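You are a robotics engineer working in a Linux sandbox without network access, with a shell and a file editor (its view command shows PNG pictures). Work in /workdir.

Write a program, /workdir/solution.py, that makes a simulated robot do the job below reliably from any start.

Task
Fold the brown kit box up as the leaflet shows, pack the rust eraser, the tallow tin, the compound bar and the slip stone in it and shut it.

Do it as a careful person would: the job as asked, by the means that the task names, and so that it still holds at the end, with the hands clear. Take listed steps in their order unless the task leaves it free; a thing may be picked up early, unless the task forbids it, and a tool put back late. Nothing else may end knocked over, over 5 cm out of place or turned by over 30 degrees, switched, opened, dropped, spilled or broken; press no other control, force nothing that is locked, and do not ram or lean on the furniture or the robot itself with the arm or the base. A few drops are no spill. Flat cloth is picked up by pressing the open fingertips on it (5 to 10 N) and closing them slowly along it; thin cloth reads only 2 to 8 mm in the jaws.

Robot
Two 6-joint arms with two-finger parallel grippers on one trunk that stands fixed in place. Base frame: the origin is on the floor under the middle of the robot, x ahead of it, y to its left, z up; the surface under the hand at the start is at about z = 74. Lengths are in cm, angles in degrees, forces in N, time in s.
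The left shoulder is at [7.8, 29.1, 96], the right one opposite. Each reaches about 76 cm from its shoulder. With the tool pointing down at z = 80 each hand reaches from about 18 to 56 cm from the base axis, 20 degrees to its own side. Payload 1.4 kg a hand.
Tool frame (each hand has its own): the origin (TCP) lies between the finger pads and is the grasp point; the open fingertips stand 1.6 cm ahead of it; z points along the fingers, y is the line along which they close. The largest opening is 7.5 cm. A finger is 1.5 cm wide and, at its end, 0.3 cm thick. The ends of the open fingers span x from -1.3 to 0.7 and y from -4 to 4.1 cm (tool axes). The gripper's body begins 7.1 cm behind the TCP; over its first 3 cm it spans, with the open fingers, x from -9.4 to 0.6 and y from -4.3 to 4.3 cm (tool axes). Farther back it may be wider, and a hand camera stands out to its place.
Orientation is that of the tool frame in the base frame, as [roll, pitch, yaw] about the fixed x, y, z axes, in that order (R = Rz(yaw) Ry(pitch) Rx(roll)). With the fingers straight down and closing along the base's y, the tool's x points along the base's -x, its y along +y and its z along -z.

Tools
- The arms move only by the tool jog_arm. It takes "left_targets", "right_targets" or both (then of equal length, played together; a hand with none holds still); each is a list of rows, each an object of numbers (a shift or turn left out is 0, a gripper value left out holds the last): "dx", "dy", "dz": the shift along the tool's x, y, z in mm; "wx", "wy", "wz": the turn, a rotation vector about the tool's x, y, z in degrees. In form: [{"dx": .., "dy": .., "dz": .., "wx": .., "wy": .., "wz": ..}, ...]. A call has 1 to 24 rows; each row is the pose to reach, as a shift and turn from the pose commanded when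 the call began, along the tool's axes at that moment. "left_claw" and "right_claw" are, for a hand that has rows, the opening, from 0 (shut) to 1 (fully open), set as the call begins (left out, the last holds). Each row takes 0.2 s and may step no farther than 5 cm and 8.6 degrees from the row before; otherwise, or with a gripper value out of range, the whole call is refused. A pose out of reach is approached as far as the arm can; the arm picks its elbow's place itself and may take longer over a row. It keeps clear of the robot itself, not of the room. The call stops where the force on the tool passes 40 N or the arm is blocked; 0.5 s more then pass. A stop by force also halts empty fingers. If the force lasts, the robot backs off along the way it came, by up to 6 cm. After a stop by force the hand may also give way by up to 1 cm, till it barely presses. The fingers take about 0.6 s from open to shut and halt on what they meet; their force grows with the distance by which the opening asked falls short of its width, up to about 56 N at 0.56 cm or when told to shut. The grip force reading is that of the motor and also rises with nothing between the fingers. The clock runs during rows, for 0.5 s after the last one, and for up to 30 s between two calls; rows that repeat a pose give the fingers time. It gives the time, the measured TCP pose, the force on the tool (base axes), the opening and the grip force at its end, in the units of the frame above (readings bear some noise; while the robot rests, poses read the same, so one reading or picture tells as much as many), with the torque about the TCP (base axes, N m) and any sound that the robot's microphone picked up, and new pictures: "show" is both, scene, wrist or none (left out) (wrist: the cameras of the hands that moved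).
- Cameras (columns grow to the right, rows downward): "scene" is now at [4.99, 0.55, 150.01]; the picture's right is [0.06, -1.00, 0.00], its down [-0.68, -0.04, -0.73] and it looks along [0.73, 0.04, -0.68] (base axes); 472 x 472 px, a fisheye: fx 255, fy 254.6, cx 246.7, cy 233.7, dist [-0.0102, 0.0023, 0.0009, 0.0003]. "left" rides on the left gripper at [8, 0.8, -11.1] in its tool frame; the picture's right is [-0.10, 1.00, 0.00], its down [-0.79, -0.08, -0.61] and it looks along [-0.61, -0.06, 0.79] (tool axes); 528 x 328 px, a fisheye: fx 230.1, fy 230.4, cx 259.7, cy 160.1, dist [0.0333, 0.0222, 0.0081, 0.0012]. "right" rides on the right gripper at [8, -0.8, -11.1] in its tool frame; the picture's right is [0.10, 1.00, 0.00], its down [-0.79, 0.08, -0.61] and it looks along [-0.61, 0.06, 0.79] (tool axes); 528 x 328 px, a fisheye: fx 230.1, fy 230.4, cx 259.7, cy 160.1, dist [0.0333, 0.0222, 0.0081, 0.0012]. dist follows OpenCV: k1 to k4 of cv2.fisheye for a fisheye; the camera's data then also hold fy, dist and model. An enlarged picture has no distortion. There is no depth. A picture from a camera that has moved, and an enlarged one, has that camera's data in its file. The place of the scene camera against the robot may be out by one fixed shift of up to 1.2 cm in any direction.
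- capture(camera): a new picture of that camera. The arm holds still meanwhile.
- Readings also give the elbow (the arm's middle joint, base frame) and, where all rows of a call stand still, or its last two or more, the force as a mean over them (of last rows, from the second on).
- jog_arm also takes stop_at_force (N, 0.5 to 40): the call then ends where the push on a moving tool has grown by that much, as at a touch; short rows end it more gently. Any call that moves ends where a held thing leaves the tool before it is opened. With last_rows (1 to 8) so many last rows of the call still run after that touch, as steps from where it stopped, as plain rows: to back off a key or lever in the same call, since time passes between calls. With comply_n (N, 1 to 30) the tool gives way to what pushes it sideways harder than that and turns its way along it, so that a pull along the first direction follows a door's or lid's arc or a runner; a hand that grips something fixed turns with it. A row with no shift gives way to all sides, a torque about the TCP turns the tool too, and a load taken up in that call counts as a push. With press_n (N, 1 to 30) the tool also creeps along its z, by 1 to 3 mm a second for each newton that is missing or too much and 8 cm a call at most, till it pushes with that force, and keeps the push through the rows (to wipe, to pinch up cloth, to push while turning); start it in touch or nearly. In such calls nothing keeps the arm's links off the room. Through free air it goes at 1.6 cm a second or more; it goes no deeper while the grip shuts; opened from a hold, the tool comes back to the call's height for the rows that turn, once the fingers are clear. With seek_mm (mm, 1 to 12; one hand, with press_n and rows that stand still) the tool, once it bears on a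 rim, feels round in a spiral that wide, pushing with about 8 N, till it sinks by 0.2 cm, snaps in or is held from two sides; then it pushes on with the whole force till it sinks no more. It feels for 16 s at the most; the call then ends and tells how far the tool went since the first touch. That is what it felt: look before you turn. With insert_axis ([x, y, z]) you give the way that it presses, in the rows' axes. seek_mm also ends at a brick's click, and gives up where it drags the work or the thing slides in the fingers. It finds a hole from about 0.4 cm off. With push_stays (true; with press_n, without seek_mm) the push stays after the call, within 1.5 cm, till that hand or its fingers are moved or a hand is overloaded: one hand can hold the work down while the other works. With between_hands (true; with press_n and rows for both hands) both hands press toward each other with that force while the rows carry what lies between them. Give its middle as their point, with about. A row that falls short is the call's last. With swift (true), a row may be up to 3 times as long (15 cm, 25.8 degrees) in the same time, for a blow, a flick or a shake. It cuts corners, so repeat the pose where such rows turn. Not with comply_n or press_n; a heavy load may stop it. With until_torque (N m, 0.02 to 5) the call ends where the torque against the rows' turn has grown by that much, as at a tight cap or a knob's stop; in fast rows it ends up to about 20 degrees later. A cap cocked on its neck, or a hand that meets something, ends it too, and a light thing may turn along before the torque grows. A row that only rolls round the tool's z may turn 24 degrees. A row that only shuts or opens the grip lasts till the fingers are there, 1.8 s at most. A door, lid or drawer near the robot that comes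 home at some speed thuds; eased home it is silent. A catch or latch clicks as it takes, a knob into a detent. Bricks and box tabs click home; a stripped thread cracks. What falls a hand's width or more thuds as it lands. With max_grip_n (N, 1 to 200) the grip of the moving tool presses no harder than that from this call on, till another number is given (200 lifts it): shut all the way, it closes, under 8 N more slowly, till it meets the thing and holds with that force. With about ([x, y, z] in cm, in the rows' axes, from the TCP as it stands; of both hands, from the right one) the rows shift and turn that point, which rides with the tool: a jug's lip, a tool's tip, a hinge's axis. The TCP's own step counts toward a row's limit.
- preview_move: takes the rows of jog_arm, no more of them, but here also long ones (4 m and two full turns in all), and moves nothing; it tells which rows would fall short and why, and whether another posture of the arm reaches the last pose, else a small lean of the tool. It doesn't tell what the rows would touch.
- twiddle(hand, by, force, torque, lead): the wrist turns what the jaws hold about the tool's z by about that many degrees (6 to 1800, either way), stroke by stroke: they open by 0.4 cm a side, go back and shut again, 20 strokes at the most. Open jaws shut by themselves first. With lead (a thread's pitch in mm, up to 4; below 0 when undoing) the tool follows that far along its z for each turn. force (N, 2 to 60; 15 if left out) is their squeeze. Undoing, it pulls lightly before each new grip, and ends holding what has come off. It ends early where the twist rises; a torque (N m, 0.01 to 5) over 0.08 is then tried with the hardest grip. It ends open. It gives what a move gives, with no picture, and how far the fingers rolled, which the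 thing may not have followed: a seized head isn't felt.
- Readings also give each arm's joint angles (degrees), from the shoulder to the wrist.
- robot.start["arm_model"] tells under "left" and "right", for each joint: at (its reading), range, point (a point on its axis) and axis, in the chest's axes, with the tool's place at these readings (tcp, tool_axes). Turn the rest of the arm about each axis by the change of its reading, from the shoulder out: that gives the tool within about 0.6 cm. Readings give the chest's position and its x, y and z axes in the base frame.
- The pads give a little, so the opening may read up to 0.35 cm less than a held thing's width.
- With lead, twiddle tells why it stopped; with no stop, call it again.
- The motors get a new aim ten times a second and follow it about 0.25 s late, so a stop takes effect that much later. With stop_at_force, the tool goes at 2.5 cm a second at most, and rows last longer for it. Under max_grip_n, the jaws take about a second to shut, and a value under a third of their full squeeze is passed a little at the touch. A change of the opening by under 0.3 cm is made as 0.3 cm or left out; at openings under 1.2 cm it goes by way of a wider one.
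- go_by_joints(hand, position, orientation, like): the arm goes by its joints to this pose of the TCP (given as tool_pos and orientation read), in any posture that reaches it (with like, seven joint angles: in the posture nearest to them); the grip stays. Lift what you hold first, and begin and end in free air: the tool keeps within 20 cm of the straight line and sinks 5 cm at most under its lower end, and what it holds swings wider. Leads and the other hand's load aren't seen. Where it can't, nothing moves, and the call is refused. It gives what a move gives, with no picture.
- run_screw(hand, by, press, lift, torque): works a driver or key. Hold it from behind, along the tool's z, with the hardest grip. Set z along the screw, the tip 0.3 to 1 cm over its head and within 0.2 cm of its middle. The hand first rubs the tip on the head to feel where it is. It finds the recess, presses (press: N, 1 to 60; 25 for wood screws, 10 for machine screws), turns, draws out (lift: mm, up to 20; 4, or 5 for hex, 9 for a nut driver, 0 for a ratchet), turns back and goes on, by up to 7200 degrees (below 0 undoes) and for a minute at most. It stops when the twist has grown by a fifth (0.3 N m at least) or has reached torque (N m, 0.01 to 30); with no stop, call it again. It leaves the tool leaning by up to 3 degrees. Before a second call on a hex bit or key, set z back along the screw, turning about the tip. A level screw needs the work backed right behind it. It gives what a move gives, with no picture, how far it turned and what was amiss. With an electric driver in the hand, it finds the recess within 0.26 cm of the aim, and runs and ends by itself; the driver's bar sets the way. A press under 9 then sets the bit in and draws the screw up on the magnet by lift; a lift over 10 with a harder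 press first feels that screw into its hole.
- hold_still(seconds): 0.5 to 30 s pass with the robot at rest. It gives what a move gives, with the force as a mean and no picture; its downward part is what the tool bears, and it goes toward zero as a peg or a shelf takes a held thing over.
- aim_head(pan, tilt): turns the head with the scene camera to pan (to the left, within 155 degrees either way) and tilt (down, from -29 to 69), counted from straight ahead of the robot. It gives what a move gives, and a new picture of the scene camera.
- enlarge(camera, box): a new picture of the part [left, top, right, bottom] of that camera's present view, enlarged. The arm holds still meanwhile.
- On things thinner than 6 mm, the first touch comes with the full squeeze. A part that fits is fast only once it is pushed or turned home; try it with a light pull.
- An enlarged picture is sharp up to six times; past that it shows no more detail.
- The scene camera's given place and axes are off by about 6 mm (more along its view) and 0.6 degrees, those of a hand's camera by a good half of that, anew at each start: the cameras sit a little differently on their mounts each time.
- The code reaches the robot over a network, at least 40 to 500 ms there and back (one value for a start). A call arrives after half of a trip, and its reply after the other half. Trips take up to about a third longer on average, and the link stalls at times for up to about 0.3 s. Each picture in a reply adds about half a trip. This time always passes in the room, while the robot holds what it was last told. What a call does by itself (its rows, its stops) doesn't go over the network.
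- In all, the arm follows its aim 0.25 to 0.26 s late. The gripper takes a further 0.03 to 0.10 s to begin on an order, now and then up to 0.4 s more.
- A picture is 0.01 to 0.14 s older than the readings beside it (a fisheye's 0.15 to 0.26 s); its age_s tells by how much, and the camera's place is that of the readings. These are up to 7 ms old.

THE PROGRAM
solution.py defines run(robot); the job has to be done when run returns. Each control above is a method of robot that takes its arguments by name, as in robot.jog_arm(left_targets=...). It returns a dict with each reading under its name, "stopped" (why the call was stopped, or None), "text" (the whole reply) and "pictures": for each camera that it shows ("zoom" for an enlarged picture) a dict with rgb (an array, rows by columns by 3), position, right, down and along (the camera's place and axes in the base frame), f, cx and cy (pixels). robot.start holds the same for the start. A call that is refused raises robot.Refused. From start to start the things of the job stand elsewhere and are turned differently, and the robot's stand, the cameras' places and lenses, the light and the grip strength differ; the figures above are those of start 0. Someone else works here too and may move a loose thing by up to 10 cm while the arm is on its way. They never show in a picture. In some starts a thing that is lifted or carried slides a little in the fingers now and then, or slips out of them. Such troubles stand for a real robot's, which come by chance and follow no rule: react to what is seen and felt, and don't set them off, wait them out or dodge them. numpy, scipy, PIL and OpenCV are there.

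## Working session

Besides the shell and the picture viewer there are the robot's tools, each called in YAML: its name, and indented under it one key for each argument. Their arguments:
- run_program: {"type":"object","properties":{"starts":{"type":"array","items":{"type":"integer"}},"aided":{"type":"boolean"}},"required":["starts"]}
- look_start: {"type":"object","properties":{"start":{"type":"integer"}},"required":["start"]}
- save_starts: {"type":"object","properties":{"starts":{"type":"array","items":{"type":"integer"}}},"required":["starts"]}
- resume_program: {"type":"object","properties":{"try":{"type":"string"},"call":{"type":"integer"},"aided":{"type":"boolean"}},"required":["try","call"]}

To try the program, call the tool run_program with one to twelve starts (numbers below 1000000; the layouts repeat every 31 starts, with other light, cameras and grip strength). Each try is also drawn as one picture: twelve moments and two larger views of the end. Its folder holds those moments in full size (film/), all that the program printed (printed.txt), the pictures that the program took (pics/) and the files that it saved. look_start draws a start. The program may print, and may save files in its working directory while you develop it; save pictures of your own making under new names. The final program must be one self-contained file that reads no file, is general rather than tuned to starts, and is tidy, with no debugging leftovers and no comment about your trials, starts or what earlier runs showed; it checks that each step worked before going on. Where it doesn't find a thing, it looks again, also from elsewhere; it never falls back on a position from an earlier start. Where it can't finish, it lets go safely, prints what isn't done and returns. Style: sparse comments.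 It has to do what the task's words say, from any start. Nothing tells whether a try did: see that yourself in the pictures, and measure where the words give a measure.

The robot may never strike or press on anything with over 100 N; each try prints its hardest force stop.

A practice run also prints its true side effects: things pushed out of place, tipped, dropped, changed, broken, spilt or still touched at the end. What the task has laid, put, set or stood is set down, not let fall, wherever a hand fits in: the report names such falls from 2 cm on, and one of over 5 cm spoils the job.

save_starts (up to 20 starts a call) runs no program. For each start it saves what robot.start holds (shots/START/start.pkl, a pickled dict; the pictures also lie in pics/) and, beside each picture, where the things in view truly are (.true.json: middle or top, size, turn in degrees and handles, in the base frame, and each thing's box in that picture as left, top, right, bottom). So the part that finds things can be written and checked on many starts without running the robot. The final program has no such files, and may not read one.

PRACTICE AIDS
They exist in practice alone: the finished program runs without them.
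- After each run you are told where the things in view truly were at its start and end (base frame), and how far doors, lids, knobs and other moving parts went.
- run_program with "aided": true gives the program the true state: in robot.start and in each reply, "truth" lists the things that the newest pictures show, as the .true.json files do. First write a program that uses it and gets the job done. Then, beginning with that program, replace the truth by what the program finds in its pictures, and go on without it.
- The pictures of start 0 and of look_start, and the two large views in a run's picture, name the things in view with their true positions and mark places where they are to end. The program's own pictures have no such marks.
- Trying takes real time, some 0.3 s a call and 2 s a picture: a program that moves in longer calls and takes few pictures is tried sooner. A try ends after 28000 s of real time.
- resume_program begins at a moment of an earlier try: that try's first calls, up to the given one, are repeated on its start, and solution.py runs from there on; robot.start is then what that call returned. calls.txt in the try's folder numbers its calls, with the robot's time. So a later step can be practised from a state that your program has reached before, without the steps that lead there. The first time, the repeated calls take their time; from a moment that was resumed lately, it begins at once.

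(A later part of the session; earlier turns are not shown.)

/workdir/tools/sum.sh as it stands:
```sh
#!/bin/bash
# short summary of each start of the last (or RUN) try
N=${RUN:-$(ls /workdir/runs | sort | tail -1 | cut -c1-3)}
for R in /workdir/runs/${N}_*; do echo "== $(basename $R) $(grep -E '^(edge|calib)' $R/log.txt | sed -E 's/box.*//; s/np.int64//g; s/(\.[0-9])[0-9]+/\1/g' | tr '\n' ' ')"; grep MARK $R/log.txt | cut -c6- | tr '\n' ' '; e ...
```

run_program:
  starts: [107,301,337,370,402,407]
  aided: true

```text
start 107: the program ran to its end; ended at 1216 s after 567 calls; force stops 0; side effects: none; picture: runs/082_start107/film.png
truly, at the start (base frame, cm): brown kit box middle [47.9, -3.3, 74.1], turned -10.0 degrees; rust eraser middle [46.5, 39.0, 75.0], turned 72.0 degrees; brown kit box inside top [47.9, -3.2, 74.3], turned -10.0 degrees; tallow tin middle [45.2, -41.2, 75.0], turned 40.0 degrees; compound bar middle [50.1, 28.4, 75.3], turned -136.0 degrees; slip stone middle [65.3, -46.5, 74.9], turned -41.0 degrees; brown kit box left back ear middle [37.6, 9.9, 74.1], turned to 0.0 degrees (shut 90.0, open 0.0); brown kit box left side middle [35.7, -1.2, 74.1], turned to 0.0 degrees (shut 90.0, open 0.0); brown kit box left lid wing middle [40.6, 20.9, 74.1], turned to 0.0 degrees (shut 90.0, open 0.0); brown kit box left front ear middle [33.8, -12.3, 74.1], turned to 0.0 degrees (shut 90.0, open 0.0); brown kit box back wall middle [49.8, 7.9, 74.1], turned to 0.0 degrees (shut 90.0, open 0.0); brown kit box lid middle [51.7, 18.7, 74.1], turned to -0.0 degrees (shut 90.0, open 0.0); brown kit box front wall middle [46.0, -14.6, 74.1], turned to -0.0 degrees (shut 90.0, open 0.0); brown kit box wall top middle [45.4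, -17.6, 74.1], turned to 0.0 degrees (shut 90.0, open 0.0); brown kit box inner wall middle [44.9, -20.6, 74.1], turned to 0.0 degrees (shut 90.0, open 0.0); brown kit box lid flap middle [53.5, 29.0, 74.1], turned to -0.0 degrees (shut 90.0, open 0.0)
truly, at the end (base frame, cm): brown kit box middle [41.1, -5.1, 74.1], turned -3.0 degrees; brown kit box wall top middle [40.7, -13.5, 79.7], turned to 80.7 degrees (shut 90.0, open 0.0); brown kit box front wall middle [40.7, -13.8, 76.9], turned to 89.6 degrees (shut 90.0, open 0.0); brown kit box inner wall middle [40.7, -13.1, 77.1], turned to 98.4 degrees (shut 90.0, open 0.0); brown kit box lid flap middle [40.8, -12.7, 76.7], turned to 85.4 degrees (shut 90.0, open 0.0); brown kit box left side middle [31.5, -4.7, 76.9], turned to 89.7 degrees (shut 90.0, open 0.0); brown kit box left lid wing middle [32.2, -4.3, 77.2], turned to 95.6 degrees (shut 90.0, open 0.0); post cap middle [41.5, 65.0, 74.8], turned -90.0 degrees; brown kit box lid middle [41.2, -4.4, 79.3], turned to 94.4 degrees (shut 90.0, open 0.0); post cap middle [46.7, 65.0, 74.8], turned -90.0 degrees; brown kit box left back ear middle [34.8, 3.5, 76.9], turned to 89.5 degrees (shut 90.0, open 0.0); brown kit box back wall middle [41.6, 3.6, 76.9], turned to 87.9 degrees (shut 90.0, open 0.0); brown kit box right lid wing middle [50.1, -5.2, 77.2], turned to 97.0 degrees (shut 90.0, open 0.0); brown kit box right side middle [50.8, -5.6, 76.9], turned to 89.7 degrees (shut 90.0, open 0.0); post cap middle [51.9, 65.0, 74.8], turned -90.0 degrees
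truly, parts that move: brown kit box left back ear turns from 90 (shut) to 0 (open) degrees: 0 at the start, -27.9 to 167.8 on the way, 89.5 at the end; brown kit box left side turns from 90 (shut) to 0 (open) degrees: 0 at the start, -1.9 to 146.3 on the way, 89.7 at the end; brown kit box left lid wing turns from 90 (shut) to 0 (open) degrees: 0 at the start, -3.7 to 166.3 on the way, 95.6 at the end; brown kit box left front ear turns from 90 (shut) to 0 (open) degrees: 0 at the start, -27.9 to 168.3 on the way, 89.6 at the end; brown kit box back wall turns from 90 (shut) to 0 (open) degrees: 0 at the start, -2.5 to 90.5 on the way, 87.9 at the end; brown kit box lid turns from 90 (shut) to 0 (open) degrees: -0 at the start, -0.6 to 94.5 on the way, 94.4 at the end; brown kit box front wall turns from 90 (shut) to 0 (open) degrees: -0 at the start, -0 to 90.9 on the way, 89.6 at the end; brown kit box wall top turns from 90 (shut) to 0 (open) degrees: 0 at the start, 0 to 98.4 on the way, 80.7 at the end

start 301: the program ran to its end; ended at 1130 s after 584 calls; force stops 0; side effects: none; picture: runs/082_start301/film.png
truly, at the start (base frame, cm): brown kit box middle [46.3, -2.6, 74.2], turned -5.0 degrees; rust eraser middle [51.2, 39.7, 75.0], turned 73.0 degrees; brown kit box inside top [46.3, -2.4, 74.3], turned -5.0 degrees; tallow tin middle [51.2, -33.7, 75.0], turned -35.0 degrees; compound bar middle [57.7, 50.6, 75.0], turned 124.0 degrees; slip stone middle [56.0, -24.7, 74.9], turned 56.0 degrees; brown kit box left front ear middle [32.9, -12.6, 74.2], turned to 0.0 degrees (shut 90.0, open 0.0); brown kit box left side middle [33.9, -1.4, 74.2], turned to -0.0 degrees (shut 90.0, open 0.0); brown kit box front wall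 middle [45.2, -14.0, 74.2], turned to 0.0 degrees (shut 90.0, open 0.0); brown kit box wall top middle [44.9, -17.0, 74.2], turned to -0.0 degrees (shut 90.0, open 0.0); brown kit box left back ear middle [35.0, 9.8, 74.2], turned to -0.0 degrees (shut 90.0, open 0.0); brown kit box left lid wing middle [37.1, 21.1, 74.2], turned to -0.0 degrees (shut 90.0, open 0.0); brown kit box inner wall middle [44.7, -20.1, 74.2], turned to 0.0 degrees (shut 90.0, open 0.0); brown kit box lid middle [48.4, 19.6, 74.2], turned to 0.1 degrees (shut 90.0, open 0.0); brown kit box back wall middle [47.4, 8.8, 74.2], turned to -0.1 degrees (shut 90.0, open 0.0); brown kit box right front ear middle [57.6, -15.0, 74.2], turned to 0.0 degrees (shut 90.0, open 0.0)
truly, at the end (base frame, cm): brown kit box middle [39.4, -4.9, 74.1], turned -3.0 degrees; brown kit box wall top middle [38.9, -13.2, 79.7], turned to 80.7 degrees (shut 90.0, open 0.0); brown kit box front wall middle [38.8, -13.5, 76.9], turned to 89.6 degrees (shut 90.0, open 0.0); brown kit box inner wall middle [38.9, -12.8, 77.1], turned to 98.5 degrees (shut 90.0, open 0.0); brown kit box lid flap middle [38.9, -12.4, 76.7], turned to 85.4 degrees (shut 90.0, open 0.0); brown kit box lid middle [39.4, -4.2, 79.3], turned to 94.4 degrees (shut 90.0, open 0.0); brown kit box left side middle [29.7, -4.3, 76.9], turned to 89.7 degrees (shut 90.0, open 0.0); brown kit box left lid wing middle [30.4, -3.9, 77.2], turned to 96.3 degrees (shut 90.0, open 0.0); brown kit box left back ear middle [33.1, 3.9, 76.9], turned to 89.9 degrees (shut 90.0, open 0.0); brown kit box back wall middle [39.9, 3.9, 76.9], turned to 87.9 degrees (shut 90.0, open 0.0); brown kit box right lid wing middle [48.4, -5.0, 77.2], turned to 94.9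 degrees (shut 90.0, open 0.0); brown kit box right side middle [49.0, -5.4, 76.9], turned to 89.7 degrees (shut 90.0, open 0.0)
truly, parts that move: brown kit box left front ear turns from 90 (shut) to 0 (open) degrees: 0 at the start, -25.5 to 166.3 on the way, 89.6 at the end; brown kit box left side turns from 90 (shut) to 0 (open) degrees: -0 at the start, -0.7 to 145.5 on the way, 89.7 at the end; brown kit box front wall turns from 90 (shut) to 0 (open) degrees: 0 at the start, -0.1 to 90.5 on the way, 89.6 at the end; brown kit box wall top turns from 90 (shut) to 0 (open) degrees: -0 at the start, -0 to 97.9 on the way, 80.7 at the end; brown kit box left back ear turns from 90 (shut) to 0 (open) degrees: -0 at the start, -25.5 to 168.8 on the way, 89.9 at the end; brown kit box left lid wing turns from 90 (shut) to 0 (open) degrees: -0 at the start, -0 to 169.9 on the way, 96.3 at the end; brown kit box inner wall turns from 90 (shut) to 0 (open) degrees: 0 at the start, 0 to 108 on the way, 98.5 at the end; brown kit box lid turns from 90 (shut) to 0 (open) degrees: 0.1 at the start, -0.7 to 94.4 on the way, 94.4 at the end

start 337: the program ran to its end; ended at 1200 s after 545 calls; force stops 0; side effects: none; picture: runs/082_start337/film.png
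truly, at the start (base frame, cm): brown kit box middle [43.5, -4.0, 74.1], turned -6.0 degrees; rust eraser middle [52.1, 22.5, 75.3], turned -93.0 degrees; brown kit box inside top [43.5, -3.9, 74.3], turned -6.0 degrees; tallow tin middle [25.5, -39.5, 75.0], turned 29.0 degrees; compound bar middle [43.0, 28.9, 75.3], turned -134.0 degrees; slip stone middle [48.4, -50.9, 74.9], turned 94.0 degrees; brown kit box left front ear middle [29.9, -13.9, 74.1], turned to -0.0 degrees (shut 90.0, open 0.0); brown kit box inner wall middle [41.6, -21.5, 74.1], turned to 0.0 degrees (shut 90.0, open 0.0); brown kit box wall top middle [41.9, -18.5, 74.1], turned to 0.0 degrees (shut 90.0, open 0.0); brown kit box front wall middle [42.2, -15.4, 74.1], turned to -0.0 degrees (shut 90.0, open 0.0); post cap middle [36.9, 65.0, 74.8], turned -90.0 degrees; post cap middle [31.7, 65.0, 74.8], turned -90.0 degrees; brown kit box left side middle [31.2, -2.7, 74.1], turned to -0.0 degrees (shut 90.0, open 0.0); post cap middle [42.1, 65.0, 74.8], turned -90.0 degrees; post cap middle [26.5, 65.0, 74.8], turned -90.0 degrees; light puck middle [48.5, 65.0, 75.4], turned -90.0 degrees
truly, at the end (base frame, cm): brown kit box middle [40.8, -4.8, 74.1], turned -1.0 degrees; brown kit box wall top middle [40.6, -13.1, 79.7], turned to 81.3 degrees (shut 90.0, open 0.0); brown kit box front wall middle [40.6, -13.5, 76.9], turned to 89.6 degrees (shut 90.0, open 0.0); brown kit box inner wall middle [40.6, -12.7, 77.0], turned to 97.9 degrees (shut 90.0, open 0.0); brown kit box lid flap middle [40.7, -12.3, 76.7], turned to 85.4 degrees (shut 90.0, open 0.0); brown kit box left side middle [31.1, -4.6, 76.9], turned to 89.7 degrees (shut 90.0, open 0.0); brown kit box left lid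 wing middle [31.8, -4.2, 77.2], turned to 97.6 degrees (shut 90.0, open 0.0); post cap middle [42.1, 65.0, 74.8], turned -90.0 degrees; brown kit box lid middle [40.8, -4.1, 79.3], turned to 94.4 degrees (shut 90.0, open 0.0); light puck middle [48.5, 65.0, 75.4], turned -90.0 degrees; brown kit box left back ear middle [34.1, 3.7, 76.9], turned to 89.5 degrees (shut 90.0, open 0.0); brown kit box back wall middle [40.9, 4.0, 76.9], turned to 87.9 degrees (shut 90.0, open 0.0); brown kit box right lid wing middle [49.7, -4.5, 77.2], turned to 95.9 degrees (shut 90.0, open 0.0); brown kit box right side middle [50.4, -4.9, 76.9], turned to 89.7 degrees (shut 90.0, open 0.0)
truly, parts that move: brown kit box left front ear turns from 90 (shut) to 0 (open) degrees: -0 at the start, -61.4 to 167.2 on the way, 89.6 at the end; brown kit box inner wall turns from 90 (shut) to 0 (open) degrees: 0 at the start, 0 to 104.3 on the way, 97.9 at the end; brown kit box wall top turns from 90 (shut) to 0 (open) degrees: 0 at the start, 0 to 97.9 on the way, 81.3 at the end; brown kit box front wall turns from 90 (shut) to 0 (open) degrees: -0 at the start, -0 to 90.6 on the way, 89.6 at the end; brown kit box left side turns from 90 (shut) to 0 (open) degrees: -0 at the start, -0 to 155.8 on the way, 89.7 at the end; brown kit box left lid wing turns from 90 (shut) to 0 (open) degrees: 0 at the start, 0 to 171.4 on the way, 97.6 at the end; brown kit box lid flap turns from 90 (shut) to 0 (open) degrees: -0 at the start, -0.1 to 113.4 on the way, 85.4 at the end; brown kit box lid turns from 90 (shut) to 0 (open) degrees: -0 at the start, -0.9 to 94.5 on the way, 94.4 at the end

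start 370: the program ran to its end; ended at 1177 s after 565 calls; force stops 0; side effects: none; picture: runs/082_start370/film.png
truly, at the start (base frame, cm): brown kit box middle [38.2, -14.3, 74.1], turned 32.0 degrees; rust eraser middle [37.6, 27.3, 75.0], turned -55.0 degrees; brown kit box inside top [38.1, -14.2, 74.3], turned 32.0 degrees; tallow tin middle [32.2, -41.1, 75.0], turned 58.0 degrees; compound bar middle [62.9, 21.1, 75.0], turned 163.0 degrees; slip stone middle [51.4, -46.4, 74.9], turned -139.0 degrees; brown kit box left side middle [27.6, -20.8, 74.1], turned to 0.0 degrees (shut 90.0, open 0.0); brown kit box left front ear middle [33.5, -30.4, 74.1], turned to -0.0 degrees (shut 90.0, open 0.0); brown kit box front wall middle [44.2, -24.0, 74.1], turned to -0.0 degrees (shut 90.0, open 0.0); brown kit box lid middle [26.5, 4.7, 74.1], turned to 0.0 degrees (shut 90.0, open 0.0); brown kit box wall top middle [45.8, -26.7, 74.1], turned to -0.0 degrees (shut 90.0, open 0.0); brown kit box left back ear middle [21.7, -11.2, 74.1], turned to 0.0 degrees (shut 90.0, open 0.0); brown kit box lid flap middle [21.0, 13.6, 74.1], turned to 0.0 degrees (shut 90.0, open 0.0); brown kit box inner wall middle [47.4, -29.3, 74.1], turned to -0.0 degrees (shut 90.0, open 0.0); brown kit box right lid wing middle [36.0, 11.0, 74.1], turned to 0.0 degrees (shut 90.0, open 0.0); brown kit box back wall middle [32.2, -4.6, 74.1], turned to -0.0 degrees (shut 90.0, open 0.0)
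truly, at the end (base frame, cm): brown kit box middle [40.8, -5.5, 74.1], turned 0.0 degrees; brown kit box wall top middle [40.8, -13.8, 79.7], turned to 80.8 degrees (shut 90.0, open 0.0); brown kit box front wall middle [40.8, -14.1, 76.9], turned to 89.6 degrees (shut 90.0, open 0.0); brown kit box inner wall middle [40.8, -13.4, 77.1], turned to 98.4 degrees (shut 90.0, open 0.0); brown kit box lid flap middle [40.8, -13.0, 76.7], turned to 85.4 degrees (shut 90.0, open 0.0); post cap middle [36.7, 65.0, 74.8], turned -90.0 degrees; brown kit box left side middle [31.1, -5.5, 76.9], turned to 89.7 degrees (shut 90.0, open 0.0); brown kit box left lid wing middle [31.9, -5.0, 77.2], turned to 98.2 degrees (shut 90.0, open 0.0); brown kit box lid middle [40.8, -4.8, 79.3], turned to 94.4 degrees (shut 90.0, open 0.0); post cap middle [41.9, 65.0, 74.8], turned -90.0 degrees; post cap middle [47.1, 65.0, 74.8], turned -90.0 degrees; brown kit box left back ear middle [34.0, 2.9, 76.9], turned to 89.5 degrees (shut 90.0, open 0.0); brown kit box back wall middle [40.7, 3.3, 76.9], turned to 87.9 degrees (shut 90.0, open 0.0); brown kit box right lid wing middle [49.7, -5.0, 77.2], turned to 96.2 degrees (shut 90.0, open 0.0); brown kit box right side middle [50.4, -5.4, 76.9], turned to 89.7 degrees (shut 90.0, open 0.0); light puck middle [53.5, 65.0, 75.4], turned -90.0 degrees
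truly, parts that move: brown kit box left side turns from 90 (shut) to 0 (open) degrees: 0 at the start, -0.1 to 158.3 on the way, 89.7 at the end; brown kit box left front ear turns from 90 (shut) to 0 (open) degrees: -0 at the start, -69.8 to 167.5 on the way, 89.6 at the end; brown kit box front wall turns from 90 (shut) to 0 (open) degrees: -0 at the start, -0 to 90.6 on the way, 89.6 at the end; brown kit box lid turns from 90 (shut) to 0 (open) degrees: 0 at the start, -0.9 to 94.5 on the way, 94.4 at the end; brown kit box wall top turns from 90 (shut) to 0 (open) degrees: -0 at the start, -0 to 97.7 on the way, 80.8 at the end; brown kit box left back ear turns from 90 (shut) to 0 (open) degrees: 0 at the start, -69.8 to 167.1 on the way, 89.5 at the end; brown kit box lid flap turns from 90 (shut) to 0 (open) degrees: 0 at the start, 0 to 114.3 on the way, 85.4 at the end; brown kit box inner wall turns from 90 (shut) to 0 (open) degrees: -0 at the start, -0 to 110.7 on the way, 98.4 at the end

start 402: the program ran to its end; ended at 1469 s after 612 calls; force stops 0; side effects: none; picture: runs/082_start402/film.png
truly, at the start (base frame, cm): brown kit box middle [50.0, 5.9, 74.1], turned -10.0 degrees; rust eraser middle [47.2, 43.5, 75.0], turned 58.0 degrees; brown kit box inside top [50.1, 6.0, 74.3], turned -10.0 degrees; tallow tin middle [37.1, -22.5, 75.0], turned -158.0 degrees; compound bar middle [33.5, 35.7, 75.0], turned 156.0 degrees; slip stone middle [45.2, -30.7, 74.9], turned -178.0 degrees; brown kit box left back ear middle [39.7, 19.1, 74.1], turned to 0.0 degrees (shut 90.0, open 0.0); brown kit box left lid wing middle [42.7, 30.1, 74.1], turned to 0.0 degrees (shut 90.0, open 0.0); brown kit box left side middle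 [37.8, 8.0, 74.1], turned to 0.0 degrees (shut 90.0, open 0.0); brown kit box back wall middle [52.0, 17.1, 74.1], turned to -0.0 degrees (shut 90.0, open 0.0); brown kit box left front ear middle [35.9, -3.1, 74.1], turned to -0.0 degrees (shut 90.0, open 0.0); brown kit box lid middle [53.8, 27.9, 74.1], turned to 0.0 degrees (shut 90.0, open 0.0); brown kit box inner wall middle [47.1, -11.4, 74.1], turned to -0.0 degrees (shut 90.0, open 0.0); brown kit box wall top middle [47.6, -8.5, 74.1], turned to -0.0 degrees (shut 90.0, open 0.0); brown kit box lid flap middle [55.6, 38.1, 74.1], turned to 0.0 degrees (shut 90.0, open 0.0); brown kit box front wall middle [48.1, -5.4, 74.1], turned to -0.0 degrees (shut 90.0, open 0.0)
truly, at the end (base frame, cm): brown kit box middle [40.3, -5.6, 74.1], turned -2.0 degrees; brown kit box wall top middle [40.0, -14.0, 79.7], turned to 81.2 degrees (shut 90.0, open 0.0); brown kit box front wall middle [40.0, -14.3, 76.9], turned to 89.6 degrees (shut 90.0, open 0.0); brown kit box inner wall middle [40.0, -13.6, 77.0], turned to 98.0 degrees (shut 90.0, open 0.0); brown kit box lid flap middle [40.1, -13.1, 76.7], turned to 85.6 degrees (shut 90.0, open 0.0); brown kit box left side middle [30.6, -5.4, 76.9], turned to 89.7 degrees (shut 90.0, open 0.0); brown kit box left lid wing middle [31.3, -5.0, 77.2], turned to 97.5 degrees (shut 90.0, open 0.0); brown kit box lid middle [40.3, -4.9, 79.3], turned to 94.3 degrees (shut 90.0, open 0.0); brown kit box left back ear middle [33.7, 2.9, 76.9], turned to 90.1 degrees (shut 90.0, open 0.0); brown kit box back wall middle [40.5, 3.1, 76.9], turned to 88.0 degrees (shut 90.0, open 0.0); brown kit box right lid wing middle [49.1, -5.4, 77.2], turned to 99.2 degrees (shut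 90.0, open 0.0); brown kit box right side middle [49.9, -5.9, 76.9], turned to 89.7 degrees (shut 90.0, open 0.0)
truly, parts that move: brown kit box left back ear turns from 90 (shut) to 0 (open) degrees: 0 at the start, -26.5 to 167.6 on the way, 90.1 at the end; brown kit box left lid wing turns from 90 (shut) to 0 (open) degrees: 0 at the start, 0 to 167.3 on the way, 97.5 at the end; brown kit box left side turns from 90 (shut) to 0 (open) degrees: 0 at the start, -0.4 to 145.8 on the way, 89.7 at the end; brown kit box back wall turns from 90 (shut) to 0 (open) degrees: -0 at the start, -4.3 to 90.5 on the way, 88 at the end; brown kit box left front ear turns from 90 (shut) to 0 (open) degrees: -0 at the start, -26.6 to 166.7 on the way, 89.6 at the end; brown kit box lid turns from 90 (shut) to 0 (open) degrees: 0 at the start, -0.8 to 94.3 on the way, 94.3 at the end; brown kit box inner wall turns from 90 (shut) to 0 (open) degrees: -0 at the start, -0 to 108.8 on the way, 98 at the end; brown kit box wall top turns from 90 (shut) to 0 (open) degrees: -0 at the start, -0 to 98 on the way, 81.2 at the end

start 407: the program ran to its end; ended at 1094 s after 547 calls; force stops 0; side effects: none; picture: runs/082_start407/film.png
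truly, at the start (base frame, cm): brown kit box middle [44.6, 3.7, 74.1], turned -17.0 degrees; rust eraser middle [47.0, 43.9, 75.0], turned 30.0 degrees; brown kit box inside top [44.7, 3.9, 74.3], turned -17.0 degrees; tallow tin middle [57.3, -43.2, 75.0], turned 57.0 degrees; compound bar middle [32.5, 38.0, 75.0], turned 74.0 degrees; slip stone middle [34.4, -35.3, 74.9], turned -86.0 degrees; brown kit box left front ear middle [29.5, -3.5, 74.1], turned to -0.0 degrees (shut 90.0, open 0.0); brown kit box left side middle [32.7, 7.3, 74.1], turned to 0.0 degrees (shut 90.0, open 0.0); brown kit box inner wall middle [39.5, -13.1, 74.1], turned to -0.0 degrees (shut 90.0, open 0.0); brown kit box wall top middle [40.4, -10.2, 74.1], turned to -0.0 degrees (shut 90.0, open 0.0); brown kit box left back ear middle [36.0, 18.1, 74.1], turned to 0.0 degrees (shut 90.0, open 0.0); brown kit box front wall middle [41.3, -7.2, 74.1], turned to -0.0 degrees (shut 90.0, open 0.0); brown kit box back wall middle [48.0, 14.6, 74.1], turned to -0.0 degrees (shut 90.0, open 0.0); brown kit box left lid wing middle [40.4, 28.7, 74.1], turned to 0.0 degrees (shut 90.0, open 0.0); brown kit box right front ear middle [53.2, -10.7, 74.1], turned to -0.0 degrees (shut 90.0, open 0.0); brown kit box lid middle [51.1, 25.0, 74.1], turned to 0.0 degrees (shut 90.0, open 0.0)
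truly, at the end (base frame, cm): brown kit box middle [40.2, -5.0, 74.1], turned 1.0 degrees; brown kit box wall top middle [40.3, -13.3, 79.7], turned to 80.8 degrees (shut 90.0, open 0.0); brown kit box left front ear middle [33.6, -13.4, 76.9], turned to 89.6 degrees (shut 90.0, open 0.0); brown kit box front wall middle [40.3, -13.7, 76.9], turned to 89.6 degrees (shut 90.0, open 0.0); brown kit box inner wall middle [40.3, -13.0, 77.0], turned to 98.3 degrees (shut 90.0, open 0.0); brown kit box lid flap middle [40.3, -12.5, 76.7], turned to 85.4 degrees (shut 90.0, open 0.0); brown kit box left side middle [30.5, -5.1, 76.9], turned to 89.7 degrees (shut 90.0, open 0.0); brown kit box left lid wing middle [31.2, -4.7, 77.2], turned to 94.1 degrees (shut 90.0, open 0.0); brown kit box lid middle [40.2, -4.3, 79.3], turned to 94.4 degrees (shut 90.0, open 0.0); brown kit box left back ear middle [33.3, 3.2, 76.9], turned to 89.9 degrees (shut 90.0, open 0.0); brown kit box back wall middle [40.1, 3.8, 76.9], turned to 87.9 degrees (shut 90.0, open 0.0); brown kit box right lid wing middle [49.1, -4.4, 77.2], turned to 97.0 degrees (shut 90.0, open 0.0); brown kit box right side middle [49.9, -4.8, 76.9], turned to 89.7 degrees (shut 90.0, open 0.0); post cap middle [46.9, 70.0, 74.8], turned -90.0 degrees
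truly, parts that move: brown kit box left front ear turns from 90 (shut) to 0 (open) degrees: -0 at the start, -30.3 to 168.4 on the way, 89.6 at the end; brown kit box left side turns from 90 (shut) to 0 (open) degrees: 0 at the start, 0 to 147.4 on the way, 89.7 at the end; brown kit box inner wall turns from 90 (shut) to 0 (open) degrees: -0 at the start, -0 to 109.5 on the way, 98.3 at the end; brown kit box wall top turns from 90 (shut) to 0 (open) degrees: -0 at the start, -0 to 98.2 on the way, 80.8 at the end; brown kit box left back ear turns from 90 (shut) to 0 (open) degrees: 0 at the start, -30.2 to 167.6 on the way, 89.9 at the end; brown kit box front wall turns from 90 (shut) to 0 (open) degrees: -0 at the start, -0 to 90.5 on the way, 89.6 at the end; brown kit box back wall turns from 90 (shut) to 0 (open) degrees: -0 at the start, -7.9 to 90.5 on the way, 87.9 at the end; brown kit box left lid wing turns from 90 (shut) to 0 (open) degrees: 0 at the start, 0 to 166.5 on the way, 94.1 at the end
```

```bash
cd /workdir && tools/sum.sh 12 | grep -v "click, click"
```

```text
== 082_start107 edge 32.5 leaflet 75.5  calibration [(7), (7)] calibration [(6), (4)] 
room 41 ready 70 far 115 sides 140 ears 243 prefront 269 front 317 creased 368 back 387 flap 461 raised 475 packed 537 
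  [288] stopped in row 4 (right hand): the held thing left the tool; the commanded pose is now the
  [292] stopped in row 4 (right hand): the held thing left the tool; the commanded pose is now the
The box is folded, packed and shut.
== 082_start301 edge 28.0 leaflet 67.5  calibration [(7), (7)] calibration [(7), (7)] 
room 41 ready 64 far 107 sides 158 ears 248 prefront 262 front 308 creased 389 back 408 flap 482 raised 496 packed 554 
  [281] stopped in row 3 (right hand): the held thing left the tool; the commanded pose is now the
  [283] stopped in row 4 (right hand): the held thing left the tool; the commanded pose is now the
  [285] stopped in row 3 (right hand): the held thing left the tool; the commanded pose is now the
The box is folded, packed and shut.
== 082_start337 edge 19.0 leaflet 59.5  calibration [(7), (7)] calibration [(7), (7)] 
room 41 ready 59 far 110 sides 164 ears 240 prefront 254 front 295 creased 351 back 370 flap 443 raised 457 packed 515 
  [277] stopped in row 3 (right hand): the held thing left the tool; the commanded pose is now the
The box is folded, packed and shut.
== 082_start370 edge 23.5 leaflet 66.0  calibration [(6), (6)] calibration [(7), (6)] 
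room 44 ready 82 far 138 sides 182 ears 268 prefront 282 front 323 creased 365 back 384 flap 459 raised 473 packed 535 
  [305] stopped in row 2 (right hand): the held thing left the tool; the commanded pose is now the
The box is folded, packed and shut.
== 082_start402 edge 27.5 leaflet 72.0  calibration [(7), (7)] calibration [(7), (6)] 
room 65 ready 100 far 143 sides 192 ears 276 prefront 290 front 331 creased 418 back 437 flap 510 raised 524 packed 582 
  [311] stopped in row 3 (right hand): the held thing left the tool; the commanded pose is now the
  [313] stopped in row 3 (right hand): the held thing left the tool; the commanded pose is now the
The box is folded, packed and shut.
== 082_start407 edge 26.5 leaflet 71.0  calibration [(7), (7)] calibration [(7), (7)] 
room 29 ready 55 far 100 sides 150 ears 226 prefront 240 front 299 creased 353 back 372 flap 444 raised 458 packed 517 
  [263] stopped in row 3 (right hand): the held thing left the tool; the commanded pose is now the
The box is folded, packed and shut.
```

```bash
cd /workdir && ls pics | head -30; ls runs/002_start1/pics runs/004_start0/pics 2>/dev/null | grep png | head -30
```

```text
000_left.png
000_right.png
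000_scene.png
000_left.png
000_right.png
000_scene.png
003_scene.png
004_zoom.png
005_zoom.png
006_zoom.png
007_zoom.png
008_zoom.png
009_zoom.png
010_scene.png
011_zoom.png
```

```bash
cd /workdir && python3 tools/final.py && wc -l solution.py && cat tools/final.py && ls runs | tail -5
```

```text
1534 lines, longest 133
1534 solution.py
#!/usr/bin/env python3
# builds the final solution.py: no dev code, no #D lines
import glob,re,ast,sys
src=''.join(open(f).read() for f in sorted(glob.glob('/workdir/src/[a-y]_*.py')))
src=''.join(l for l in src.splitlines(True) if not l.rstrip().endswith('#D'))
ast.parse(src)
open(sys.argv[1] if len(sys.argv)>1 else '/workdir/solution.py','w').write(src)
print(len(src.splitlines()),'lines, longest',max(map(len,src.splitlines())))
082_start301
082_start337
082_start370
082_start402
082_start407
```

```bash
cd /workdir && sed -n 1,420p solution.py
```

```text
import numpy as np
import cv2
from scipy.ndimage import binary_fill_holes
from scipy.optimize import least_squares
from scipy.spatial.transform import Rotation as Rot

# Lengths are in cm, angles in degrees, forces in N. A pose is (place, axes).
TABLE = 74.0
UP = np.array([0., 0., 1.])
NONE = np.zeros(3)
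TIP = np.array([-0.25, 0., 1.6])            # middle of the fingertips, tool frame
JAW = 7.5
JOINTS = [0, 1, 3, 4, 5, 6]                 # the third joint is fixed
STIFFNESS = np.radians([8000, 8000, 8000, 1000, 1000, 1000])    # N cm per degree
FRICTION = np.array([45., 55., 80., 10., 10., 7.])              # N cm
SPARE = np.array([(4, -4), (4, -4), (38, -4), (4, -4), (4, -4), (4, -4)])   # off the joints' ends, and the elbow bent
GRIP = 35


class Failed(Exception):
    pass


def vec(*a):
    return np.array(a, float)


def norm(v):
    return np.linalg.norm(v, axis=-1)


def unit(v):
    return np.asarray(v, float) / max(norm(v), 1e-9)


def sincos(angle):
    return np.sin(np.radians(angle)), np.cos(np.radians(angle))


def wrap(angle, period=360):
    return (angle + period / 2) % period - period / 2


def bearing(v):
    return np.degrees(np.arctan2(v[1], v[0]))


def turn(axis, angle):
    x, y, z = unit(axis)
    k = np.array([[0, -z, y], [z, 0, -x], [-y, x, 0]])
    s, c = sincos(angle)
    return np.eye(3) + s * k + (1 - c) * k @ k


def spin(vector):
    return turn(vector, norm(vector))


def rotvec(R):
    return np.degrees(Rot.from_matrix(R).as_rotvec())


def frame(z, x):
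    """Tool axes with the fingers along z and the camera toward x."""
    z = unit(z)
    x = unit(x - z * (z @ x))
    return np.c_[x, np.cross(z, x), z]


def compose(a, b):
    return a[0] + a[1] @ b[0], a[1] @ b[1]


def invert(a):
    return -a[1].T @ a[0], a[1].T


class Chain:
    """An arm's kinematics."""

    def __init__(self, at, limits, points, axes, home):
        self.at, self.limits, self.points, self.axes, self.home = at, limits, points, axes, home

    def bent(self, error):
        """The same arm with offsets in its joints, and its foot shifted and turned."""
        R = spin(error[9:12])
        t = self.points[0] + error[6:9] - R @ self.points[0]
        return Chain(self.at - error[:6], self.limits, self.points @ R.T + t, self.axes @ R.T, compose((t, R), self.home))

    def fk(self, q):
        R, t, points, axes = np.eye(3), NONE, [], []
        for point, axis, angle in zip(self.points, self.axes, q - self.at):
            points.append(R @ point + t)
            axes.append(R @ unit(axis))
            Q = turn(axes[-1], angle)
            R, t = Q @ R, Q @ (t - points[-1]) + points[-1]
        return R @ self.home[0] + t, R @ self.home[1], np.array(points), np.array(axes)

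    def ik(self, p, R, q, pt=NONE, spare=0):
        """Joints that bring pt to its place in the pose (p, R), and how many cm and degrees they fall short."""
        low, high = (self.limits + spare).T
        for weight in (15, 2):
            for _ in range(40):
                c, Rc, points, axes = self.fk(q)
                tip = c + Rc @ pt
                error = np.r_[p + R @ pt - tip, weight * np.radians(rotvec(R @ Rc.T))]
                J = np.vstack([np.cross(axes, tip - points).T, weight * axes.T])
                for _ in range(2):
                    step = np.degrees(np.linalg.solve(J.T @ J + 0.03 * weight * np.eye(6), J.T @ error))
                    J[:, (q <= low) & (step < 0) | (q >= high) & (step > 0)] = 0
                q = np.clip(q + step * min(1, 25 / max(np.abs(step).max(), 1e-9)), low, high)
                if np.abs(step).max() < 0.02:
                    break
            if norm(error) < 0.05:
                break
        return q, norm(error[:3]), np.degrees(norm(error[3:]) / weight)


class Arm:
    """One arm: as the motors read it (told), as it truly stands (true), and what it was last asked."""

    def __init__(self, name, model, chest):
        self.name, self.side = name, 1 if name == 'left' else -1
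        home = np.array(model['tcp']) + chest, Rot.from_matrix(np.array(model['tool_axes']).T).as_matrix()
        at, limits, points, axes = (np.array(model[k], float)[JOINTS] for k in ('at', 'range', 'point', 'axis'))
        self.told = self.true = Chain(at, limits, points + chest, axes, home)
        self.mount = NONE, np.eye(3)
        self.lead = 9.2                     # much farther ahead of the hand, a command counts as blocked

    def read(self, reply):
        self.reading = (vec(*reply[self.name + '_tool_pos']),
                        Rot.from_euler('xyz', reply[self.name + '_orientation'], degrees=True).as_matrix())
        self.q = self.told.ik(*self.reading, np.array(reply[self.name + '_joint angles'])[JOINTS])[0]
        self.p, self.R = self.true.fk(self.q)[:2]
        self.width = reply[self.name + '_grip_width']

    def settle(self):
        self.command = self.reading
        self.aim = self.p, self.R, NONE

    def tip(self, pt=TIP):
        return self.p + self.R @ pt

    def loaded(self, p, R, force, pt, q):
        """The pose to command so that the soft joints rest at (p, R) while pt pushes with force."""
        q = self.true.ik(p, R, q, pt, SPARE)[0]
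        p0, R0, points, axes = self.true.fk(q)
        give = np.cross(axes, p0 + R0 @ pt - points) @ force / STIFFNESS
        give *= min(1, self.lead / max(norm(self.true.fk(q + give)[0] - p0), 1e-9))
        return self.told.fk(np.clip(q + give, self.told.limits[:, 0] + 1, self.told.limits[:, 1] - 1))[:2], q

    def force(self, pt=TIP):
        """The push at pt, from how far the joints have given."""
        give = self.told.ik(*self.command, self.q)[0] - self.q
        _, _, points, axes = self.true.fk(self.q)
        J = np.cross(axes, self.tip(pt) - points)
        return np.linalg.lstsq(J / FRICTION[:, None], give * STIFFNESS / FRICTION, rcond=None)[0]

    def path(self, ways, pt, step):
        """Rows through the ways (place of pt, axes, push), each as (command, aim)."""
        rows, q = [], self.q
        command, (p, R, force) = self.command, self.aim
        for way in ways:
            start, end, end_force = p + R @ pt, way[0], way[2] if len(way) > 2 else NONE
            swing = rotvec(R.T @ way[1])
            n = int(max(norm(end - start) / step, norm(swing) / 8, norm(end_force - force) / (2 * step))) + 1
            for t in np.arange(1, n + 1) / n:
                Rt = R @ spin(swing * t)
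                aim = start + (end - start) * t - Rt @ pt, Rt, force + (end_force - force) * t
                pose, q = self.loaded(*aim, pt, q)
                shift, twist = pose[0] - command[0], rotvec(command[1].T @ pose[1])
                parts = int(max(norm(shift) / 4.9, norm(twist) / 8.4)) + 1
                rows += [((command[0] + shift * k, command[1] @ spin(twist * k)), aim)
                         for k in np.arange(1, parts + 1) / parts]
                command = pose
            p, R, force = aim
        return rows


class Body:
    """The robot: both arms, moved along ways with a chosen push."""

    def __init__(self, robot):
        self.robot, self.reply, self.heard = robot, robot.start, ''
        self.arms = self.left, self.right = [
            Arm(name, self.reply['arm_model'][name], vec(*self.reply['chest position'])) for name in ('left', 'right')]
        for arm in self.arms:
            arm.read(self.reply)
            arm.settle()

    def call(self, name, **args):
        reply = getattr(self.robot, name)(**args)
        self.heard += str(reply.get('heard') or '')
        if 'left_tool_pos' in reply:
            self.reply = reply
            for arm in self.arms:
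                arm.read(reply)
        return reply

    def move(self, ways, pt=TIP, step=2.5, claw=None, show=None, **options):
        """Plays {arm: ways} together; tells whether all of it was reached."""
        rows = {arm: arm.path(w, pt[arm] if isinstance(pt, dict) else pt, step) for arm, w in ways.items()}
        n = max(map(len, rows.values()))
        whole = True
        for first in range(0, n, 24):
            args, last = dict(options), min(first + 24, n)
            if show and last == n:
                args['show'] = show
            for arm, path in rows.items():
                path += path[-1:] * (n - len(path))
                p0, R0 = arm.command
                steps = [np.r_[R0.T @ (p - p0) * 10, rotvec(R0.T @ R)].tolist() for (p, R), _ in path[first:last]]
                args[arm.name + '_targets'] = [dict(zip(('dx', 'dy', 'dz', 'wx', 'wy', 'wz'), s)) for s in steps]
                if claw is not None:
                    args[arm.name + '_claw'] = float(claw)
            reply = self.call('jog_arm', **args)
            for arm in self.arms:
                if reply['stopped'] or arm.name + ' hand out of reach' in reply['text']:
                    arm.settle()
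                    whole = False
                    if arm.name + ' hand): the arm was blocked (hand' in str(reply['stopped']):
                        arm.lead = max(arm.lead - 0.4, 7.6)
                elif arm in rows:
                    arm.command, arm.aim = rows[arm][last - 1]
            if not whole:
                break
        return whole


# The blank, laid flat: u runs across it, v from the front wall to the lid, from the middle of the base.
SIDE, END, WALL = 9.64, 8.66, 5.52          # the base's creases and the walls' height
EAR, WING, LID, FLAP = 8.32, 9.19, 14.17, 30.46
CARD = 0.3


def strip(v0, v1, half0, half1=None):
    return [(-half0, v0), (half0, v0), (half1 or half0, v1), (-(half1 or half0), v1)]


def make_panels():
    """name: (parent, a point on its crease, the way out from the crease, outline)"""
    panels = {
        'base': (None, (0, 0), (0, 1), strip(-END, END, SIDE)),
        'front': ('base', (0, -END), (0, -1), strip(-END, -LID, 9.6)),
        'top': ('front', (0, -LID), (0, -1), strip(-LID, -14.84, 9.4)),
        'inner': ('top', (0, -14.84), (0, -1), strip(-14.84, -20.2, 9.2)),
        'back': ('base', (0, END), (0, 1), strip(END, LID, 9.6)),
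        'lid': ('back', (0, LID), (0, 1), strip(LID, FLAP, WING)),
        'flap': ('lid', (0, FLAP), (0, 1), strip(FLAP, 35.05, 8.8, 7.6))}
    wing = [(WING, 14.7), (10.3, 15), (11.5, 16), (12.7, 17.5), (13.85, 19.8), (13.85, 27.7), (WING, 29.5)]
    ear = [(9.9, EAR), (15, EAR), (15, 12.1), (14.1, 14.15), (9.9, 14.15)]
    for s in (-1, 1):
        side = [(s * SIDE, -EAR), (s * 15.2, -EAR), (s * 15.2, EAR), (s * SIDE, EAR)]
        panels['side', s] = 'base', (s * SIDE, 0), (s, 0), side
        panels['wing', s] = 'lid', (s * WING, 0), (s, 0), [(s * u, v) for u, v in wing]
        for e in (-1, 1):
            panels['ear', s, e] = ('side', s), (0, e * EAR), (0, e), [(s * u, e * v) for u, v in ear]
    return panels


PANELS = make_panels()


def make_edges():
    """Points along all outlines, the outlines' directions there, and each panel's share of them."""
    points, ways, parts = [], [], {}
    for name, (_, _, _, corners) in PANELS.items():
        corners, first = np.c_[corners, np.full(len(corners), CARD / 2)], len(points)
        for a, b in zip(corners, np.roll(corners, -1, 0)):
            n = int(norm(b - a) / 0.6) + 1
            points += [a + (b - a) * i / n for i in range(n)]
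            ways += [unit(b - a)] * n
        parts[name] = slice(first, len(points))
    return np.array([points, ways, np.tile(UP, (len(ways), 1))]), parts


EDGES, PARTS = make_edges()


def outline(pose, angles):
    """The outlines' points, directions and face normals in the room, with the creases at these angles."""
    poses, edges = {None: pose}, np.empty_like(EDGES)
    for name, (parent, point, out, _) in PANELS.items():
        t, R = poses[parent]
        if angles.get(name):
            point, Q = vec(*point, CARD / 2), turn((out[1], -out[0], 0), angles[name])
            t, R = compose((t, R), (point - Q @ point, Q))
        poses[name] = t, R
        edges[:, PARTS[name]] = EDGES[:, PARTS[name]] @ R.T
        edges[0, PARTS[name]] += t
    return edges


def fill(image, pixels):
    """Paints the panels, given by their outlines' pixels."""
    pixels = np.int32(np.clip(pixels, -2000, 2000) * 16)
    for part in PARTS.values():
        cv2.fillConvexPoly(image, pixels[part], 1, shift=4)
    return image


def lying(x, y, yaw, lid=1):
    """The pose of a box on the table, with its lid to the left (1) or to the right (-1)."""
    return vec(x, y, TABLE), turn(UP, yaw) * (1, lid, 1)


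class Box:
    """Places, directions and tool axes in the box's frame; u points away from the robot."""

    def __init__(self, pose):
        self.pose = self.middle, self.R = pose
        self.yaw, self.lid = bearing(self.R[:, 0]), 1 if np.linalg.det(self.R) > 0 else -1

    def __call__(self, u, v, z):
        return self.middle + self.R @ vec(u, v, z)

    def way(self, u, v, z):
        return self.R @ vec(u, v, z)

    def local(self, p):
        return (p - self.middle) @ self.R

    def lean(self, arm, side, out=0, yaw=0):
        """Jaws along u. The hand leans to its own side; out and yaw tilt and turn the fingers toward +u."""
        s = -arm.side * self.lid
        (ss, cs), (so, co), (sy, cy) = sincos(side), sincos(out), sincos(yaw)
        ahead, across = self.way(sy, s * cy, 0), self.way(cy, -s * sy, 0)
        return frame((ahead * ss - UP * cs) * co + across * so, -ahead * cs - UP * ss)

    def square(self, arm, side, out=0):
        """Jaws along v, with the camera toward the robot."""
        (ss, cs), (so, co) = sincos(side), sincos(out)
        return frame(self.way(so, -arm.side * self.lid * ss * co, -cs * co), self.way(-1, 0, 0))


def finger(R, way, width=JAW):
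    """The tip of the open finger that stands toward way."""
    return TIP + vec(0, width / 2 * np.sign(R[:, 1] @ way), 0)


class View:
    """A picture and its camera; fix takes the camera from its given pose to its true one."""

    def __init__(self, picture, fix=(NONE, np.eye(3))):
        self.camera, self.rgb = picture, np.asarray(picture['rgb'])
        axes = Rot.from_matrix(np.array([picture[k] for k in ('right', 'down', 'along')]).T).as_matrix()
        self.origin, self.axes = compose(fix, (vec(*picture['position']), axes))
        log = np.log(cv2.GaussianBlur(self.rgb.astype(np.float32), (0, 0), 0.8) + 4)
        self.light = log[..., 1]
        self.hue = np.dstack([log[..., 0] - log[..., 1], log[..., 1] - log[..., 2]])
        # The colour cast is taken from the table, the only green that fills much of a picture.
        green = (self.hue[..., 1] - self.hue[..., 0] > 0.12) & (np.abs(self.hue - (-0.03, 0.14)) < 0.12).all(-1)
        green &= self.light > 4.1
        hue, light = (np.median(a[green], 0) for a in (self.hue, self.light)) if green.sum() > 300 else ((-0.05, 0.13), 4.8)
        self.hue, self.light = (self.hue - hue).astype(np.float32), self.light - light
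        self.card = np.clip(np.minimum(self.hue @ np.float32([2.9, 1.9]), 8 * self.hue[..., 1] + 0.05), 0, 1) * (self.light > -1.1)
        self.table = (norm(self.hue) < 0.08) & (self.light > -1.1)

    def project(self, points):
        c = self.camera
        x, y, z = np.moveaxis((points - self.origin) @ self.axes, -1, 0)
        r = np.maximum(np.hypot(x, y), 1e-9)
        t = np.minimum(np.arctan2(r, z), 1.4)
        if c.get('model') == 'fisheye':
            t = t * (1 + sum(k * t ** (2 * i + 2) for i, k in enumerate(c['dist'])))
        else:
            t = np.tan(t)
        return np.stack([c['f'] * x * t / r + c['cx'], c.get('fy', c['f']) * y * t / r + c['cy']], -1)

    def shows(self, pixels, margin=4):
        return ((pixels > margin) & (pixels < np.array(self.light.shape[::-1]) - 1 - margin)).all(-1)


def sample(image, pixels):
    flat = np.float32(pixels if pixels.ndim == 3 else pixels[None])
    out = cv2.remap(image.astype(np.float32), flat[..., 0], flat[..., 1], cv2.INTER_LINEAR)
    return out if pixels.ndim == 3 else out[0]


def grid(x0, x1, y0, y1, pitch, z=TABLE):
    x, y = np.meshgrid(np.arange(x0, x1, pitch), np.arange(y0, y1, pitch), indexing='ij')
    return np.dstack([x, y, np.full_like(x, z, float)])


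def silhouette(view, points, faces):
    mask = np.zeros(view.light.shape, np.uint8)
    for side in (-1, 1):
        fill(mask, view.project(points + side * CARD / 2 * faces))
    return cv2.morphologyEx(mask, cv2.MORPH_CLOSE, np.ones((5, 5)))


def image_normals(view, points, ways):
    normal = (view.project(points + 0.05 * ways) - view.project(points))[:, ::-1] * (1, -1)
    return normal / np.maximum(norm(normal), 1e-9)[:, None]


def match(view, pose, angles, reach):
    """Where the box's rim is seen against the table: (points in the box's frame, pixels, normals)."""
    points, ways, faces = outline(pose, angles)
    mask, faces = silhouette(view, points, faces), faces * CARD / 2
    at, normal = view.project(points), image_normals(view, points, ways)
    thick = ((view.project(points + faces) - at) * normal).sum(1)
    gap = (np.abs(thick) + 2.5)[:, None] * normal
    side = sample(mask, at - gap) - sample(mask, at + gap)
    points, normal = points + faces * np.sign(thick * side)[:, None], normal * np.sign(side)[:, None]
    at, steps = view.project(points), np.arange(-reach - 3, reach + 3.1, 0.5)
    line = at[:, None] + normal[:, None] * steps[:, None]
    card, table = sample(view.card, line), sample(view.table, line)
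    crossing = (card[:, 6:-7] > 0.5) & (card[:, 7:-6] <= 0.5) & (card[:, 1:-12] > 0.7) & (table[:, 12:-1] > 0.5)
    rows, i = np.arange(len(at)), np.where(crossing, np.abs(steps[6:-7]), 1e3).argmin(1)
    a, b = card[rows, i + 6], card[rows, i + 7]
    found = at + normal * (steps[i + 6] + 0.5 * (a - 0.5) / np.maximum(a - b, 1e-6))[:, None]
    seen = crossing[rows, i] & (np.abs(side) > 0.9) & view.shows(at)
    return (points[seen] - pose[0]) @ pose[1], found[seen], normal[seen]


def align(view, pose, angles, freedom, reaches):
    """Fits the box's pose, as loose as freedom (shift, turn) says; also tells how many rim points then agree."""
    x = np.zeros(6)
```

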